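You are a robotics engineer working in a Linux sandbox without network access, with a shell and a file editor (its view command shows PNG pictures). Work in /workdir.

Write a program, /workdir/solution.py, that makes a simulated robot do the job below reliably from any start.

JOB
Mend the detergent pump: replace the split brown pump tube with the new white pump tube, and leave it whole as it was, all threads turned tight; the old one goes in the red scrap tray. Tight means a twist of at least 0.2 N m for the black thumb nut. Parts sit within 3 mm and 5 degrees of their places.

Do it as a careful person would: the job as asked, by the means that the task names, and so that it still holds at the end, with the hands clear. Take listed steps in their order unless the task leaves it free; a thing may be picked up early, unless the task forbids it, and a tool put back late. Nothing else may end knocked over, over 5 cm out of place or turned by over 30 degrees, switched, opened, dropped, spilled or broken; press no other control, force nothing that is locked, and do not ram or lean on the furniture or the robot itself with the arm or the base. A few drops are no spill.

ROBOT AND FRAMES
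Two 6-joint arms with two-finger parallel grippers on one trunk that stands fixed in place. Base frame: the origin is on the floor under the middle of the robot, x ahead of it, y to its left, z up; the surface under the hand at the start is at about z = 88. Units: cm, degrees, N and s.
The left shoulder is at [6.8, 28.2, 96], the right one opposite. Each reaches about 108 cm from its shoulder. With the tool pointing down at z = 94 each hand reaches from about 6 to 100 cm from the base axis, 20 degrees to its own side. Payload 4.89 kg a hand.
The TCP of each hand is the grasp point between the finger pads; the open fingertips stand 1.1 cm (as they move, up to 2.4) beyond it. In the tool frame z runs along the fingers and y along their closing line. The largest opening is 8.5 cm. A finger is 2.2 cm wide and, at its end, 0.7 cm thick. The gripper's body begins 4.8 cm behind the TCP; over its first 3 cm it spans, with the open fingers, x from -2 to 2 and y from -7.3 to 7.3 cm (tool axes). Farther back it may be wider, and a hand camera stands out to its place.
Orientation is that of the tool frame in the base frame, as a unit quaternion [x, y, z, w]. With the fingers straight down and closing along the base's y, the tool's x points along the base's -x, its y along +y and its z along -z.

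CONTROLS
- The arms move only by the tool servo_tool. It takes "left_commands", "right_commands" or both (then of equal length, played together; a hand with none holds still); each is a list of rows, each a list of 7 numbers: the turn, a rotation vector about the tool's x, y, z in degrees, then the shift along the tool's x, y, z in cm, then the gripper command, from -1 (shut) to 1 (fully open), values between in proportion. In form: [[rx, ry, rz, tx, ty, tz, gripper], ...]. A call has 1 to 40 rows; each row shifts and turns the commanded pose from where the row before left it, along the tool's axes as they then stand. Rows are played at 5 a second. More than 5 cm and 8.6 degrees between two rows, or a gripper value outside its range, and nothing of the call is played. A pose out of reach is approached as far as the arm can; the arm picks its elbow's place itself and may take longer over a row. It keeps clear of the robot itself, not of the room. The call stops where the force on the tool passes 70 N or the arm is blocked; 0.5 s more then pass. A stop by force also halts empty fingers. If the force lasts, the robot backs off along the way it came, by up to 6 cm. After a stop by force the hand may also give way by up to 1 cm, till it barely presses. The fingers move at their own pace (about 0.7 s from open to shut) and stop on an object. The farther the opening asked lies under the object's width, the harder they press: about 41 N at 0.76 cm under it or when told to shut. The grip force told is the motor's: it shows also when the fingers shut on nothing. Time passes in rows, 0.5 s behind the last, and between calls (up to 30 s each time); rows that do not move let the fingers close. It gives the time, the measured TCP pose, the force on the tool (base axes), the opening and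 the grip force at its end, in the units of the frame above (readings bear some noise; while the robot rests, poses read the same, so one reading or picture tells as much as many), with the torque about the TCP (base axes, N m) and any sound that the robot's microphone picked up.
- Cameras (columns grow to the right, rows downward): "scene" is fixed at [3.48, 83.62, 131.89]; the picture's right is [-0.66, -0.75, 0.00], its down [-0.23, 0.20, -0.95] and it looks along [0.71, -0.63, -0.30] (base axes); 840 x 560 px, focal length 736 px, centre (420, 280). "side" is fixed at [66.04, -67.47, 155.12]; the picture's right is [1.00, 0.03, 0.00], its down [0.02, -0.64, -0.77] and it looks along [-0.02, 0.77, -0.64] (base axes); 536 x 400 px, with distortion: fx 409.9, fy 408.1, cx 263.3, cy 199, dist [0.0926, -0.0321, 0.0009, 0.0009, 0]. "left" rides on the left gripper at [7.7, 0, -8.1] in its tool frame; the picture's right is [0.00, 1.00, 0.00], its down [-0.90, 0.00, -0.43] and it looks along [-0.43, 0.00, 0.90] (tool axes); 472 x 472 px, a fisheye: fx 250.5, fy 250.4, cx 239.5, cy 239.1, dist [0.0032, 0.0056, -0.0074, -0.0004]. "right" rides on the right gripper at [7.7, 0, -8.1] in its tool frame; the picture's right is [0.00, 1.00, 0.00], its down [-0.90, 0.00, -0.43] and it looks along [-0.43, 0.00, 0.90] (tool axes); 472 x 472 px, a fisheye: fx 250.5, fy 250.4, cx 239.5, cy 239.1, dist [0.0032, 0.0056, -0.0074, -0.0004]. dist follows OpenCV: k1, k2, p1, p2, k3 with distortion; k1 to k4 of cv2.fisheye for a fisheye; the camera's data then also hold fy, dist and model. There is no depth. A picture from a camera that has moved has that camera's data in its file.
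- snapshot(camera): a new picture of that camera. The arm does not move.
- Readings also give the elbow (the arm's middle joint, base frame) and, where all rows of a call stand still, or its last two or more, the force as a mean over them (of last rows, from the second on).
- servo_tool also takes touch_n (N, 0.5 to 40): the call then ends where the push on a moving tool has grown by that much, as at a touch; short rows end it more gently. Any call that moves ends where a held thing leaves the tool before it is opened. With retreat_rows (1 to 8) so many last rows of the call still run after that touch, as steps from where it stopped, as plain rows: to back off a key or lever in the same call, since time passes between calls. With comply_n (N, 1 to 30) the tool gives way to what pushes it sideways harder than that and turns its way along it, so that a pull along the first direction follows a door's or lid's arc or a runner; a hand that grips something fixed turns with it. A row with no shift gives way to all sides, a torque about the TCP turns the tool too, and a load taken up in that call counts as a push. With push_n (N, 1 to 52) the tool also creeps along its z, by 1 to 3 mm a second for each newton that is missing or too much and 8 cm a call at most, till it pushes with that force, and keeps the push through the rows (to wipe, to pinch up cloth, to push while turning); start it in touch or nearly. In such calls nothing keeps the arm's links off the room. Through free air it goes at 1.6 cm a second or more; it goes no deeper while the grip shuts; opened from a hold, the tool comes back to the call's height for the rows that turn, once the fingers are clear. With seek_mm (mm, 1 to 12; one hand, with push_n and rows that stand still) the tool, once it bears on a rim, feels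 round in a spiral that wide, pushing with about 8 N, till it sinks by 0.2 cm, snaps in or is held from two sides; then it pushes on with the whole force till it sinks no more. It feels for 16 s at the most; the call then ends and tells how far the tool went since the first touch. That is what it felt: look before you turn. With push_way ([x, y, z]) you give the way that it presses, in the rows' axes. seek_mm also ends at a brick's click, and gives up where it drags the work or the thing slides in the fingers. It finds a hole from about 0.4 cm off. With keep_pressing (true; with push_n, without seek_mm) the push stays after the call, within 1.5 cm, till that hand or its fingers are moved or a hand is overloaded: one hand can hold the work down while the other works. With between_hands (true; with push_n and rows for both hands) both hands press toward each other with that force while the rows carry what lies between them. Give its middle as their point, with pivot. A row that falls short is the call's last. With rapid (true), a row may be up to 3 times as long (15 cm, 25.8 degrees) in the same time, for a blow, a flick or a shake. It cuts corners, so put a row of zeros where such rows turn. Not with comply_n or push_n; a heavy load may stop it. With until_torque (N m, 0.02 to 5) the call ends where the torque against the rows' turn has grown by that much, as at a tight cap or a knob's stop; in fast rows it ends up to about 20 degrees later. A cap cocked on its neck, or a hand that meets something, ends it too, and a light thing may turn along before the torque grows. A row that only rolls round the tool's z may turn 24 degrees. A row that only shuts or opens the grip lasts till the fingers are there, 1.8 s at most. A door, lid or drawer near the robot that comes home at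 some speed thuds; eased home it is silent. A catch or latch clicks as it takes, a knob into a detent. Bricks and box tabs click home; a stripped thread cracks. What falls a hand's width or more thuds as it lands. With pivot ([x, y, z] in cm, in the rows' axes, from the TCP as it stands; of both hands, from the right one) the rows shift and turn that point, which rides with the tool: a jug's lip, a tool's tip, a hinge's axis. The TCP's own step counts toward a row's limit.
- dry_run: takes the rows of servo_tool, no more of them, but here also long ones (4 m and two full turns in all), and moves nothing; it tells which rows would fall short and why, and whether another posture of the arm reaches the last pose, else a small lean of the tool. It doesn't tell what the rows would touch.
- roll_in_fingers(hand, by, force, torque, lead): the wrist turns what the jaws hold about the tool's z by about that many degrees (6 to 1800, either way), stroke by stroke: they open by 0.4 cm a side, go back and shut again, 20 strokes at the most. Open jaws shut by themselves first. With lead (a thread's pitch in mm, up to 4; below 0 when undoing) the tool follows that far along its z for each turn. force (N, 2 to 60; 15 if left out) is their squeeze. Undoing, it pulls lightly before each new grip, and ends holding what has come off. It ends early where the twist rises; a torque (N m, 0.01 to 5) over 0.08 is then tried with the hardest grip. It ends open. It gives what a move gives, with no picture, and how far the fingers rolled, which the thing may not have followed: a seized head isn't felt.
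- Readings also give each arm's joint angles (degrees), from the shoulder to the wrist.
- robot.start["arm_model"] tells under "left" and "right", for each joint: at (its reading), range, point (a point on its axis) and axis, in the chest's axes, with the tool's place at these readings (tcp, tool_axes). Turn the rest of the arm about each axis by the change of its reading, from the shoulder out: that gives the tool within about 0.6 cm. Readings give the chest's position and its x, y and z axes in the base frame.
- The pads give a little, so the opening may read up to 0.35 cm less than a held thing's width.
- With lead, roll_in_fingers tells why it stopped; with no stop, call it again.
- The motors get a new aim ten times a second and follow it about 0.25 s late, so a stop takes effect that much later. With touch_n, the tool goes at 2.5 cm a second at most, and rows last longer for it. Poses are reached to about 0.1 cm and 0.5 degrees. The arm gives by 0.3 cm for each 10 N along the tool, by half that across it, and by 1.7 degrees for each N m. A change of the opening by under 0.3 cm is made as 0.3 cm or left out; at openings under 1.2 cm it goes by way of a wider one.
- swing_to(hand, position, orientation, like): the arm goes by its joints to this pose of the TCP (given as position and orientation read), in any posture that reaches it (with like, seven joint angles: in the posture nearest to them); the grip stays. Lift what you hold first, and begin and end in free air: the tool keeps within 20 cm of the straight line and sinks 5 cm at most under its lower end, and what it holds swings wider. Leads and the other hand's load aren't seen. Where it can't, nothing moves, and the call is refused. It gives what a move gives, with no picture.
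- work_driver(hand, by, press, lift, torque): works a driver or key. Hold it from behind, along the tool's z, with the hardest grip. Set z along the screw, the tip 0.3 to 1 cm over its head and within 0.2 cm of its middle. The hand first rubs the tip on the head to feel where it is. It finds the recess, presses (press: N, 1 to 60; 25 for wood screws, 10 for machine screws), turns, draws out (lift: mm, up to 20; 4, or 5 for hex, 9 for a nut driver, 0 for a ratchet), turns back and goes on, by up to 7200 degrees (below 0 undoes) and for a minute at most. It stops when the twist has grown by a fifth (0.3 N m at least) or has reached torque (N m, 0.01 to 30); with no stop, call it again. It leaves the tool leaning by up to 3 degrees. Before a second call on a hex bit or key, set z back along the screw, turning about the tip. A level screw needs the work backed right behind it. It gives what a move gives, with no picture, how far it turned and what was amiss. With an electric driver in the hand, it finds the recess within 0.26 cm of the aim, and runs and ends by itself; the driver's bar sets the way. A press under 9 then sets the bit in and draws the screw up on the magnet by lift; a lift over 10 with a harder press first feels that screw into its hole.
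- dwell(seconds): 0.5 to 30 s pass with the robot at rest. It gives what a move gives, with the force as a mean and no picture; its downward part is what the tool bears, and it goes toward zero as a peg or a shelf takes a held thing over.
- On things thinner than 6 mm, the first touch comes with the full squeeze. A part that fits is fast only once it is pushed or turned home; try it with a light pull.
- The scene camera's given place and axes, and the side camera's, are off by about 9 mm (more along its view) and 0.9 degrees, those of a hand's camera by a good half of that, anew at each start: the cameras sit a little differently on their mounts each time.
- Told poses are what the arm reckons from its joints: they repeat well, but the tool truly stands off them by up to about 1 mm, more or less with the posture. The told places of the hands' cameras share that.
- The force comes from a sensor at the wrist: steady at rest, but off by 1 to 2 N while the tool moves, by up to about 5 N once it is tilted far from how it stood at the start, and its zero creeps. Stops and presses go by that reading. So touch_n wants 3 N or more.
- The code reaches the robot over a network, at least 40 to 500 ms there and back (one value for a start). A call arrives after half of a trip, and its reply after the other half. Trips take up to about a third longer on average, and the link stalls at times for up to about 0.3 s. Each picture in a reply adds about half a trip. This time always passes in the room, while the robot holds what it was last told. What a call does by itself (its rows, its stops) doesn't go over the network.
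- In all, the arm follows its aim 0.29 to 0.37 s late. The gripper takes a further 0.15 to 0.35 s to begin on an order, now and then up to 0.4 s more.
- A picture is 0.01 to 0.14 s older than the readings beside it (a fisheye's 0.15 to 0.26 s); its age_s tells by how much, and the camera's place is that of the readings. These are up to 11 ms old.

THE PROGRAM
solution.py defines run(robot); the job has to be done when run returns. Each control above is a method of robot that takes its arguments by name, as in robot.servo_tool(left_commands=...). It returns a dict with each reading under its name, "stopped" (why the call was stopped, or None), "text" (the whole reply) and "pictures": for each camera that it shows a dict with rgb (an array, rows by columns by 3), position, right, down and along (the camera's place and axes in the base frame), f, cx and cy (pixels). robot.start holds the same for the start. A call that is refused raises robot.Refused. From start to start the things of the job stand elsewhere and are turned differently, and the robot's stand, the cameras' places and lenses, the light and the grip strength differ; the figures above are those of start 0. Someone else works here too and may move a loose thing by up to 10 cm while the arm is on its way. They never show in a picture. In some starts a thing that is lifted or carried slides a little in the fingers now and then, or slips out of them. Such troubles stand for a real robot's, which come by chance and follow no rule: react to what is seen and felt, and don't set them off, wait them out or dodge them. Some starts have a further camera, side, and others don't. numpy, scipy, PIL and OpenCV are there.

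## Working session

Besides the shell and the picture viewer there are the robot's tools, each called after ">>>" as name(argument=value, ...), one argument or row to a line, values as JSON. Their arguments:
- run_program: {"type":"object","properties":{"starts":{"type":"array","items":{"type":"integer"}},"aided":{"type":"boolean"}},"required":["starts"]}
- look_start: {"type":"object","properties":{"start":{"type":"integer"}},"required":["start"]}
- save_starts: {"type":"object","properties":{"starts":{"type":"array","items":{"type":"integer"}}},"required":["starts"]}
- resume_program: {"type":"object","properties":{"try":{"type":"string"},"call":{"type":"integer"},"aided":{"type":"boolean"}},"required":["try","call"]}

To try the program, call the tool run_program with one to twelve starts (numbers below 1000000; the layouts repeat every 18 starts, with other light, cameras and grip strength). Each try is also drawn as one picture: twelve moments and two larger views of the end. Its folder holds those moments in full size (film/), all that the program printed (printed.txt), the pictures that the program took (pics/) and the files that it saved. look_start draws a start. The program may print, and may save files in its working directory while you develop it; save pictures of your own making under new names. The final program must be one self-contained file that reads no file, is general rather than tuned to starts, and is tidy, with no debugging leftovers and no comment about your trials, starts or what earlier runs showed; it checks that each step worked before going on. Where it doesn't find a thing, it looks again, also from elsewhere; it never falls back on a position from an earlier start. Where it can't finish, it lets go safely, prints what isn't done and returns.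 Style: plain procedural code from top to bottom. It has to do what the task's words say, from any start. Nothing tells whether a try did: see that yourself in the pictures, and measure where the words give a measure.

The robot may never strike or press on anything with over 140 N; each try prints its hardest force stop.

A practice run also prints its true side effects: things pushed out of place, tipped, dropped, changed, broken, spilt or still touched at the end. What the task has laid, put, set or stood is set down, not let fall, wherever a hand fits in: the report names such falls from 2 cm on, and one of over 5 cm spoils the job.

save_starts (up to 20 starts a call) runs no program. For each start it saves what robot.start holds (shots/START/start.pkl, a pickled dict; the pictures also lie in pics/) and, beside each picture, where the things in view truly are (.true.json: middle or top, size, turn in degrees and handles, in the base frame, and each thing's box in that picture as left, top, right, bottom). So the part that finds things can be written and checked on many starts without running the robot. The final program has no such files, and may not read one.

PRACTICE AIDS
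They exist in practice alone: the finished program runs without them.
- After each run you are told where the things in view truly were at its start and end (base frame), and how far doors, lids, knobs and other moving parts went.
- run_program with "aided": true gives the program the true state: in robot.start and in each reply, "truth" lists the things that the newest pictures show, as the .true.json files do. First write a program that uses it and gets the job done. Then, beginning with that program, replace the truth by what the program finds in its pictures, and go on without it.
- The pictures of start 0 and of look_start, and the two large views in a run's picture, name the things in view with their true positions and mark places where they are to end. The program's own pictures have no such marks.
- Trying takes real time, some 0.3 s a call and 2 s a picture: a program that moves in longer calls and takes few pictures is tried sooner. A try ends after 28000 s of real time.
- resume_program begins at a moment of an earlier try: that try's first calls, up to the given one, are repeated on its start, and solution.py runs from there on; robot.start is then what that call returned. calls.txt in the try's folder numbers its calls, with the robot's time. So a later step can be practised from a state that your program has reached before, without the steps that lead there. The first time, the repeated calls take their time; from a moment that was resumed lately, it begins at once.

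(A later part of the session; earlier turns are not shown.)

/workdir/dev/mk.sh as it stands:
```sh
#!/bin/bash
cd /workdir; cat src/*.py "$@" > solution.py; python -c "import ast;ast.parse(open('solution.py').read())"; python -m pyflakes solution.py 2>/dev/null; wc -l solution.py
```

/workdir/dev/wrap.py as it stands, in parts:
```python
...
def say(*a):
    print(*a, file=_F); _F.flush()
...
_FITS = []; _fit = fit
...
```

View /workdir/pics/a.png

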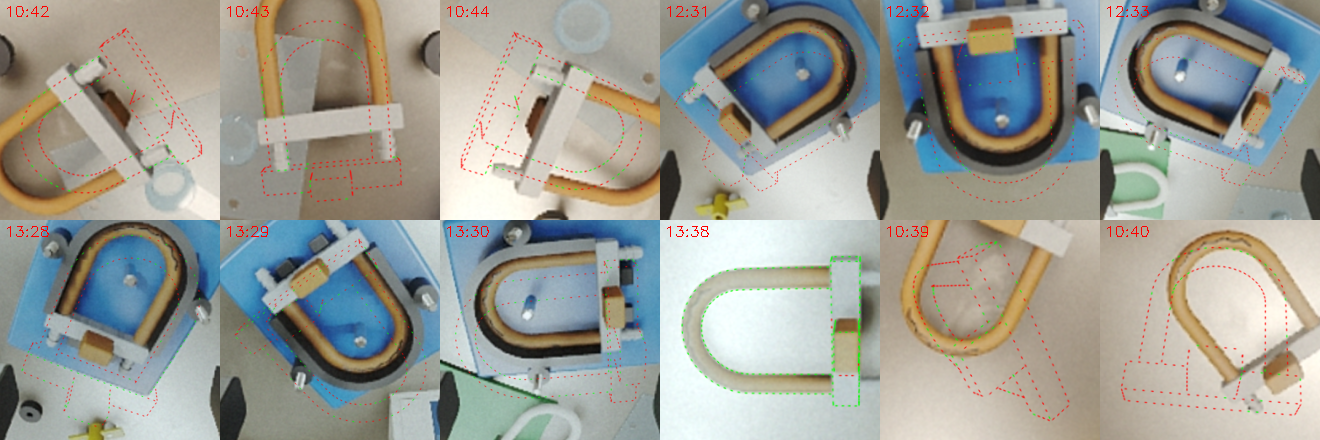

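```bash
cd /workdir; cat dev/x3.py | head -50; cat > dev/x6.py <<'EOF'


# ======== experiment: looks that fail
import sys as _sys
_BL = np.random.default_rng(5)
_sighted = sighted
def sighted(job, view, name, radius=13):
    caller = _sys._getframe(1).f_code.co_name
    if _BL.random() < {'set_down': 0.4, 'close_in': 0.15}.get(caller, 0):
        say('      BLIND', caller, name); return False
    return _sighted(job, view, name, radius)
_seated = seated
def seated(job, name, views):
    if len(views) == 1 and _BL.random() < 0.5:
        say('      BLIND seated', name); return False
    out = _seated(job, name, views); say('      seated', name, len(views), out, 'm%.2f' % _FITS[-1].match)
    return out
_run6 = run
def run(robot):
    global _BL
    _BL = np.random.default_rng(int(robot.start['pictures']['scene']['rgb'].sum()) % 9973)
    _run6(robot)
EOF
dev/mk.sh dev/wrap.py dev/x3.py dev/x6.py
```

```text
# ======== experiment: let parts fall near the pump in the real flow
_X = dict(rng=None, n=0, busy=False, last=None)
_move = move
def move(job, pose, step=4.0):
    if _X['rng'] is None: _X['rng'] = np.random.default_rng(int(job.robot.start['pictures']['scene']['rgb'].sum()) + SEED)
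    rng = _X['rng']
    if job.held and _X['n'] < MAXN and step > 1 and 'pump' in job.poses:
        a, b = job.aim[:3, 3], pose[:3, 3]
        ss = [s for s in np.linspace(0.05, 1, 20) if norm((a + s * (b - a) - middle_of(job, 'pump'))[:2]) < 11.5]
        flat = norm((a - b)[:2]) > 4
        if ss and norm(a - b) > 1.5 and rng.random() < (P_FLAT if flat else P_UP) * WEIGHT.get(job.held.split()[-1], 1):
            rows = rows_to(job, pose, 1.0); k = max(1, int(rng.choice(ss) * len(rows)))
            rows = rows[:k] + [[0, 0, 0, 0, 0, 0, -1]]
            play(job, rows); settle(job); _X['n'] += 1
            say('DROP', job.held, 'at', (inv(job.poses['pump']) @ tool_now(job) @ job.hold)[:3, 3])
            set_opening(job, opening(job) + 1.5); job.robot.dwell(seconds=1.5)
            if tool_now(job)[2, 3] < aloft(job, job.aim)[2, 3] - 0.5: rise(job)
            job.grip = -1.0
            job.poses[job.held], job.held = tool_now(job) @ job.hold, None
            raise Lost
    _move(job, pose, step)
_retrieve = retrieve; _T0 = time.time()
def retrieve(job, name):
    if time.time() - _T0 > LIMIT: raise Trouble('the experiment is over')
    return _retrieve(job, name)
SEED = 0; MAXN = 5; P_FLAT = 0.45; P_UP = 0.2; WEIGHT = {'nut': 0.7}; LIMIT = 4200
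1456 solution.py
```

>>> run_program(
  starts=[108,114,115,119,123,124],
  aided=true,
)

```text
start 108: the program ran to its end; ended at 2542 s after 911 calls; force stops 0; side effects: none; picture: runs/035_start108/film.png
truly, at the start (base frame, cm): detergent pump middle [68.1, 15.8, 92.5], turned -89.0 degrees; new white pump tube middle [64.7, 39.8, 90.5], turned 101.0 degrees; pump rotor middle [70.3, 15.8, 94.8], turned -89.0 degrees; clear pump cover middle [70.3, 15.8, 96.3], turned -89.0 degrees; black thumb nut middle [70.2, 21.0, 96.3], turned -89.0 degrees; black thumb nut middle [70.4, 10.6, 96.3], turned -89.0 degrees; split brown pump tube middle [69.0, 15.8, 94.9], turned -89.0 degrees; red scrap tray top [72.9, -19.1, 88.4], turned -120.0 degrees; spares board middle [71.7, 35.9, 88.4], turned -119.0 degrees
truly, at the end (base frame, cm): detergent pump middle [68.1, 15.8, 92.5], turned -89.0 degrees; new white pump tube middle [69.1, 15.9, 94.9], turned -89.0 degrees; pump rotor middle [70.3, 15.9, 94.8], turned 91.0 degrees; clear pump cover middle [70.4, 15.8, 96.3], turned -89.0 degrees; black thumb nut middle [70.2, 21.1, 96.3], turned 165.0 degrees; black thumb nut middle [70.4, 10.7, 96.3], turned 154.0 degrees; split brown pump tube middle [73.1, -19.7, 90.1], turned -172.0 degrees; red scrap tray top [72.9, -19.1, 88.4], turned -120.0 degrees; fork drawer middle [49.6, 39.3, 73.7], slid to 0.0 (shut 0.0, open 36.8); hardness meter middle [64.7, -52.3, 88.9], turned -93.0 degrees; hardness meter power button middle [64.3, -60.4, 90.2], slid to -0.0 (shut 0.0, open 0.4); test kit drawer middle [49.5, -59.2, 73.8], slid to 0.0 (shut 0.0, open 36.8); spares board middle [71.7, 35.9, 88.4], turned -119.0 degrees; probe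 thermometer middle [72.7, -52.3, 88.9], turned -86.0 degrees
truly, parts that move: fork drawer slides from 0 (shut) to 368 (open) mm: 0 at the start, 0 to 0 on the way, 0 at the end; hardness meter power button slides from 0 (shut) to 4 (open) mm: -0 at the start, -0 to -0 on the way, -0 at the end; probe thermometer power button slides from 0 (shut) to 4 (open) mm: -0 at the start, -0 to -0 on the way, -0 at the end; spoon drawer slides from 0 (shut) to 368 (open) mm: 0 at the start, 0 to 0 on the way, 0 at the end; test kit drawer slides from 0 (shut) to 368 (open) mm: 0 at the start, 0 to 0 on the way, 0 at the end; spray bottle trigger turns from 0 (shut) to 20 (open) degrees: -0 at the start, -0 to -0 on the way, -0 at the end
The pump is mended.

start 114: the program ran to its end; ended at 2219 s after 803 calls; force stops 0; side effects: none; picture: runs/035_start114/film.png
truly, at the start (base frame, cm): detergent pump middle [77.5, 1.3, 92.5], turned -118.0 degrees; new white pump tube middle [74.7, 26.6, 90.5], turned 56.0 degrees; pump rotor middle [79.5, 0.3, 94.8], turned -118.0 degrees; clear pump cover middle [79.5, 0.3, 96.3], turned -118.0 degrees; black thumb nut middle [81.9, 4.8, 96.3], turned -118.0 degrees; black thumb nut middle [77.0, -4.3, 96.3], turned -118.0 degrees; split brown pump tube middle [78.3, 0.9, 94.9], turned -118.0 degrees; red scrap tray top [69.1, -38.3, 88.4], turned -58.0 degrees; spares board middle [68.2, 29.8, 88.4], turned -84.0 degrees; red scrap tray middle [69.1, -38.3, 89.4], turned -58.0 degrees; fork drawer middle [54.6, 29.3, 73.7], slid to 0.0 (shut 0.0, open 36.8)
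truly, at the end (base frame, cm): detergent pump middle [77.5, 1.3, 92.5], turned -119.0 degrees; new white pump tube middle [78.3, 0.9, 94.9], turned -119.0 degrees; pump rotor middle [79.4, 0.2, 94.8], turned -119.0 degrees; clear pump cover middle [79.5, 0.2, 96.3], turned -119.0 degrees; black thumb nut middle [81.9, 4.8, 96.3], turned 65.0 degrees; black thumb nut middle [76.9, -4.3, 96.3], turned 125.0 degrees; split brown pump tube middle [69.1, -38.9, 90.1], turned 171.0 degrees; red scrap tray top [69.1, -38.3, 88.4], turned -58.0 degrees; red scrap tray middle [69.1, -38.3, 89.4], turned -58.0 degrees; spares board middle [68.2, 29.8, 88.4], turned -85.0 degrees; fork drawer middle [54.6, 29.3, 73.7], slid to 0.0 (shut 0.0, open 36.8); spoon drawer middle [54.6, -20.0, 73.7], slid to 0.0 (shut 0.0, open 36.8)
truly, parts that move: fork drawer slides from 0 (shut) to 368 (open) mm: 0 at the start, 0 to 0 on the way, 0 at the end; hardness meter power button slides from 0 (shut) to 4 (open) mm: -0 at the start, -0 to -0 on the way, -0 at the end; spoon drawer slides from 0 (shut) to 368 (open) mm: 0 at the start, 0 to 0 on the way, 0 at the end; probe thermometer power button slides from 0 (shut) to 4 (open) mm: -0 at the start, -0 to -0 on the way, -0 at the end
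The pump is mended.

start 115: the program ran to its end; ended at 1717 s after 665 calls; force stops 0; side effects: none; picture: runs/035_start115/film.png
truly, at the start (base frame, cm): detergent pump middle [63.0, 25.4, 92.5], turned -33.0 degrees; new white pump tube middle [67.5, 43.0, 90.2], turned 96.0 degrees; pump rotor middle [64.2, 27.2, 94.8], turned -33.0 degrees; clear pump cover middle [64.2, 27.2, 96.3], turned -33.0 degrees; black thumb nut middle [59.9, 30.1, 96.3], turned -33.0 degrees; black thumb nut middle [68.6, 24.4, 96.3], turned -33.0 degrees; split brown pump tube middle [63.5, 26.1, 94.9], turned -33.0 degrees; red scrap tray top [64.5, -19.5, 88.4], turned -118.0 degrees; spares board middle [72.5, 50.8, 88.4], turned -84.0 degrees
truly, at the end (base frame, cm): detergent pump middle [63.1, 25.4, 92.5], turned -33.0 degrees; new white pump tube middle [63.6, 26.2, 94.9], turned -33.0 degrees; pump rotor middle [64.3, 27.3, 94.8], turned 147.0 degrees; clear pump cover middle [64.3, 27.3, 96.3], turned -33.0 degrees; black thumb nut middle [59.9, 30.1, 96.3], turned -142.0 degrees; black thumb nut middle [68.6, 24.4, 96.3], turned 36.0 degrees; split brown pump tube middle [64.5, -18.7, 90.1], turned 9.0 degrees; red scrap tray top [64.5, -19.5, 88.4], turned -118.0 degrees; hardness meter middle [64.7, -42.3, 88.9], turned -93.0 degrees; hardness meter power button middle [64.3, -50.4, 90.2], slid to -0.0 (shut 0.0, open 0.4); test kit drawer middle [49.5, -49.2, 73.8], slid to 0.0 (shut 0.0, open 36.8); fork drawer middle [49.6, 49.3, 73.7], slid to 0.0 (shut 0.0, open 36.8); red scrap tray middle [64.5, -19.5, 89.4], turned -118.0 degrees; probe thermometer middle [72.7, -42.3, 88.9], turned -86.0 degrees; probe thermometer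 power button middle [73.2, -50.4, 90.2], slid to -0.0 (shut 0.0, open 0.4); spares board middle [72.5, 50.8, 88.4], turned -84.0 degrees
truly, parts that move: fork drawer slides from 0 (shut) to 368 (open) mm: 0 at the start, 0 to 0 on the way, 0 at the end; hardness meter power button slides from 0 (shut) to 4 (open) mm: -0 at the start, -0 to -0 on the way, -0 at the end; probe thermometer power button slides from 0 (shut) to 4 (open) mm: -0 at the start, -0 to -0 on the way, -0 at the end; spoon drawer slides from 0 (shut) to 368 (open) mm: 0 at the start, 0 to 0 on the way, 0 at the end; test kit drawer slides from 0 (shut) to 368 (open) mm: 0 at the start, 0 to 0 on the way, 0 at the end
The pump is mended.

start 119: the program ran to its end; ended at 1751 s after 716 calls; force stops 0; side effects: none; picture: runs/035_start119/film.png
truly, at the start (base frame, cm): detergent pump middle [67.0, 10.1, 92.5], turned -140.0 degrees; new white pump tube middle [70.4, 37.6, 90.5], turned 121.0 degrees; pump rotor middle [68.4, 8.4, 94.8], turned -140.0 degrees; clear pump cover middle [68.4, 8.4, 96.3], turned -140.0 degrees; black thumb nut middle [72.4, 11.7, 96.3], turned -140.0 degrees; black thumb nut middle [64.4, 5.1, 96.3], turned -140.0 degrees; split brown pump tube middle [67.5, 9.4, 94.9], turned -140.0 degrees; red scrap tray top [77.4, -21.7, 88.4], turned -75.0 degrees; spares board middle [75.6, 33.7, 88.4], turned -104.0 degrees; fork drawer middle [54.6, 34.3, 73.7], slid to 0.0 (shut 0.0, open 36.8)
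truly, at the end (base frame, cm): detergent pump middle [67.0, 10.1, 92.5], turned -141.0 degrees; new white pump tube middle [67.6, 9.3, 94.9], turned -141.0 degrees; pump rotor middle [68.4, 8.3, 94.8], turned -140.0 degrees; clear pump cover middle [68.4, 8.4, 96.3], turned -141.0 degrees; black thumb nut middle [72.4, 11.6, 96.3], turned -87.0 degrees; black thumb nut middle [64.3, 5.1, 96.3], turned 103.0 degrees; split brown pump tube middle [77.7, -22.4, 90.1], turned -175.0 degrees; red scrap tray top [77.4, -21.7, 88.4], turned -75.0 degrees; fork drawer middle [54.6, 34.3, 73.7], slid to 0.0 (shut 0.0, open 36.8); hardness meter middle [69.7, -57.3, 88.9], turned -93.0 degrees; spares board middle [75.6, 33.7, 88.4], turned -104.0 degrees
truly, parts that move: fork drawer slides from 0 (shut) to 368 (open) mm: 0 at the start, 0 to 0 on the way, 0 at the end; hardness meter power button slides from 0 (shut) to 4 (open) mm: -0 at the start, -0 to -0 on the way, -0 at the end; probe thermometer power button slides from 0 (shut) to 4 (open) mm: -0 at the start, -0 to -0 on the way, -0 at the end; spoon drawer slides from 0 (shut) to 368 (open) mm: 0 at the start, 0 to 0 on the way, 0 at the end
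The pump is mended.

start 123: the program ran to its end; ended at 2258 s after 805 calls; force stops 0; side effects: none; picture: runs/035_start123/film.png
truly, at the start (base frame, cm): detergent pump middle [69.5, 15.0, 92.5], turned -69.0 degrees; new white pump tube middle [72.2, 49.8, 90.3], turned 123.0 degrees; pump rotor middle [71.6, 15.8, 94.8], turned -69.0 degrees; clear pump cover middle [71.6, 15.8, 96.3], turned -69.0 degrees; black thumb nut middle [69.7, 20.6, 96.3], turned -69.0 degrees; black thumb nut middle [73.4, 10.9, 96.3], turned -69.0 degrees; split brown pump tube middle [70.3, 15.3, 94.9], turned -69.0 degrees; red scrap tray top [78.4, -18.9, 88.4], turned -67.0 degrees; red scrap tray middle [78.4, -18.9, 89.4], turned -67.0 degrees
truly, at the end (base frame, cm): detergent pump middle [69.5, 15.0, 92.5], turned -69.0 degrees; new white pump tube middle [70.3, 15.3, 94.9], turned -69.0 degrees; pump rotor middle [71.5, 15.8, 94.8], turned -69.0 degrees; clear pump cover middle [71.5, 15.8, 96.3], turned -68.0 degrees; black thumb nut middle [69.7, 20.6, 96.3], turned -60.0 degrees; black thumb nut middle [73.4, 10.9, 96.3], turned 161.0 degrees; split brown pump tube middle [78.7, -19.6, 90.1], turned -172.0 degrees; red scrap tray top [78.4, -18.9, 88.4], turned -67.0 degrees; fork drawer middle [59.6, 44.3, 73.7], slid to 0.0 (shut 0.0, open 36.8); test kit drawer middle [59.5, -54.2, 73.8], slid to 0.0 (shut 0.0, open 36.8); hardness meter middle [74.7, -47.3, 88.9], turned -93.0 degrees; hardness meter power button middle [74.3, -55.4, 90.2], slid to -0.0 (shut 0.0, open 0.4)
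truly, parts that move: fork drawer slides from 0 (shut) to 368 (open) mm: 0 at the start, 0 to 0 on the way, 0 at the end; hardness meter power button slides from 0 (shut) to 4 (open) mm: -0 at the start, -0 to -0 on the way, -0 at the end; probe thermometer power button slides from 0 (shut) to 4 (open) mm: -0 at the start, -0 to -0 on the way, -0 at the end; test kit drawer slides from 0 (shut) to 368 (open) mm: 0 at the start, 0 to 0 on the way, 0 at the end; spoon drawer slides from 0 (shut) to 368 (open) mm: 0 at the start, 0 to 0 on the way, 0 at the end
The pump is mended.

start 124: the program ran to its end; ended at 1959 s after 736 calls; force stops 0; side effects: none; picture: runs/035_start124/film.png
truly, at the start (base frame, cm): detergent pump middle [77.1, 12.6, 92.5], turned -122.0 degrees; new white pump tube middle [70.5, 30.2, 90.5], turned -176.0 degrees; pump rotor middle [79.0, 11.4, 94.8], turned -122.0 degrees; clear pump cover middle [79.0, 11.4, 96.3], turned -122.0 degrees; black thumb nut middle [81.7, 15.8, 96.3], turned -122.0 degrees; black thumb nut middle [76.2, 7.0, 96.3], turned -122.0 degrees; split brown pump tube middle [77.8, 12.1, 94.9], turned -122.0 degrees; red scrap tray top [68.0, -32.3, 88.4], turned -100.0 degrees; spares board middle [71.9, 35.6, 88.4], turned -86.0 degrees; fork drawer middle [54.6, 34.3, 73.7], slid to 0.0 (shut 0.0, open 36.8)
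truly, at the end (base frame, cm): detergent pump middle [77.1, 12.6, 92.5], turned -122.0 degrees; new white pump tube middle [77.9, 12.1, 94.9], turned -122.0 degrees; pump rotor middle [78.9, 11.5, 94.8], turned -122.0 degrees; clear pump cover middle [79.1, 11.4, 96.3], turned -122.0 degrees; black thumb nut middle [81.7, 15.8, 96.3], turned 120.0 degrees; black thumb nut middle [76.2, 7.0, 96.3], turned 23.0 degrees; split brown pump tube middle [68.1, -31.6, 90.1], turned -4.0 degrees; red scrap tray top [68.0, -32.3, 88.4], turned -100.0 degrees; red scrap tray middle [68.0, -32.3, 89.4], turned -100.0 degrees; fork drawer middle [54.6, 34.3, 73.7], slid to 0.0 (shut 0.0, open 36.8); spares board middle [71.9, 35.6, 88.4], turned -86.0 degrees; hardness meter middle [69.7, -57.3, 88.9], turned -93.0 degrees; hardness meter power button middle [69.3, -65.4, 90.2], slid to -0.0 (shut 0.0, open 0.4)
truly, parts that move: fork drawer slides from 0 (shut) to 368 (open) mm: 0 at the start, 0 to 0 on the way, 0 at the end; hardness meter power button slides from 0 (shut) to 4 (open) mm: -0 at the start, -0 to -0 on the way, -0 at the end; probe thermometer power button slides from 0 (shut) to 4 (open) mm: -0 at the start, -0 to -0 on the way, -0 at the end; spoon drawer slides from 0 (shut) to 368 (open) mm: 0 at the start, 0 to 0 on the way, 0 at the end
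The pump is mended.
```

```bash
cd /workdir; dev/mk.sh; cp solution.py dev/final_v3.py; for s in 108 114 115 119 123 124; do f=runs/035_start$s/dev.txt; echo "== $s drops $(grep -c DROP $f) blind $(grep -c BLIND $f) left-the-tool $(grep -c 'left the' $f) pinches $(grep -c '  pinch' $f) traceNONE $(grep -c 'TRACE.*NONE' $f)"; grep "seated .* 3 \|seated.*False" $f | awk '{printf "%s%s:%s:%s ", $2,($3~/[a-z]/?$3:""),$(NF-1),$NF}'; echo; grep "\-> \(mount\|park\|scrap\) False\|lower gap [0-9]*[1-9]\.\|lower gap 0\.[3-9]\|lower gap -0\.[3-9]" $f | tr -s ' ' | tr '\n' ';'; echo; done
```

```text
1310 solution.py
== 108 drops 5 blind 10 left-the-tool 2 pinches 9 traceNONE 0
rotor:True:m0.87 firstnut:True:m0.84 secondnut:True:m0.89 
 lower gap 0.56;
== 114 drops 5 blind 12 left-the-tool 0 pinches 5 traceNONE 0
rotor:True:m0.87 firstnut:True:m0.92 secondnut:True:m0.89 

== 115 drops 5 blind 8 left-the-tool 0 pinches 3 traceNONE 0
newtube:True:m0.90 cover:True:m0.86 secondnut:True:m0.87 

== 119 drops 5 blind 8 left-the-tool 0 pinches 3 traceNONE 0
cover:True:m0.82 firstnut:True:m0.81 secondnut:True:m0.88 

== 123 drops 5 blind 10 left-the-tool 1 pinches 6 traceNONE 2
rotor:True:m0.87 cover:True:m0.84 firstnut:True:m0.84 secondnut:True:m0.84 

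== 124 drops 5 blind 12 left-the-tool 1 pinches 3 traceNONE 0
newtube:True:m0.87 cover:True:m0.82 firstnut:True:m0.87 
 lower gap 2.29;
```

```bash
cd /workdir; python - <<'EOF'
import ast,re,collections
s=open('solution.py').read(); t=ast.parse(s)
names=[n.name for n in t.body if isinstance(n,(ast.FunctionDef,ast.ClassDef))]+[x.id for n in t.body if isinstance(n,ast.Assign) for x in n.targets]
used=collections.Counter(n.id for n in ast.walk(t) if isinstance(n,ast.Name) and isinstance(n.ctx,ast.Load))
print('unused',[n for n in names if not used[n]],'dups',[n for n,c in collections.Counter(names).items() if c>1])
print('longest',max(map(len,s.split('\n'))),'prints',re.findall(r'.*print\(.*',s)); print(re.findall(r'.*(?:open\(|truth|pickle|trial|start \d).*',s))
EOF
sed -n '/^def close_in/,/^def bare_counter/p;/^def seize/,/^def shift/p' solution.py
```

```text
unused [] dups []
longest 146 prints ["        print(f'Stopped because {trouble}.')", "        print(f'The hand is not clear because {trouble}.')", "    print('Not done: ' + ', '.join(job.to_do) + '.' if job.to_do else 'The pump is mended.')"]
[]
def close_in(job, name, tool_pose):
    """Hover above tool_pose(), which depends on where the named thing is, till a new look leaves that the same."""
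    for _ in range(6):
        last = job.poses[name]
        travel(job, tool_pose())
        view = look(job)
        seen = sighted(job, view, name)
        if name not in ('pump', 'tray') and not (seen and apart(job.poses[name], last) < 1.5):
            raise Lost
        if not seen:
            find(job, name)
            travel(job, tool_pose())
        if near(view.tool, aloft(job, tool_pose()), 1, 6):
            return view
    raise Trouble(f"the {name} can't be seen steadily")


def bare_counter(view):
def seize(job, name, tool, width, wide):
    """Take and lift a part that has just been traced."""
    job.misses += 1
    travel(job, raised(tool, 3.5))
    take(job, tool, width, wide)
    job.hold, job.misses = inv(job.aim) @ job.poses[name], 0
    lift(job, name)


def retrieve(job, name):
    """Find the part anew. Tells whether it is in its seat or back in the hand; if not, it is moved and set more upright."""
    part = THINGS[name]
    if name in job.mounted:
        job.poses[name] = job.poses['pump'] @ job.mounted.pop(name)
    rise(job)
    set_opening(job, 8.5)
    trace(job, name)
    pose = job.poses[name]
    above = np.clip(pose[2, 3] - seat_of(job, name)[2, 3], 0, TURNS * PITCH) * ('nut' in name)
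    if tilt_of(pose) < 12 and near(handy(job, name, pose), seat_of(job, name, above), 0.35, 6):
        job.mounted[name] = raised(part.seat, above)
        del job.poses[name]
        return True
    if off_counter(name, pose) < 1.3 and tilt_of(pose) < 12 and job.misses < 3:
        tool, wide = grip_of(job, name), part.width + SPARE
        if relief(surroundings(job, name), middle_of(job, name))(carry(tool, hand_points(wide))) > -0.1:
            job.poses[name] = pose_of(job, name)
            seize(job, name, tool, part.width, wide)
            return True
    seize(job, name, *best_pinch(job, name))
    lay_aside(job)
    return False


def shift(job, name, put):
```

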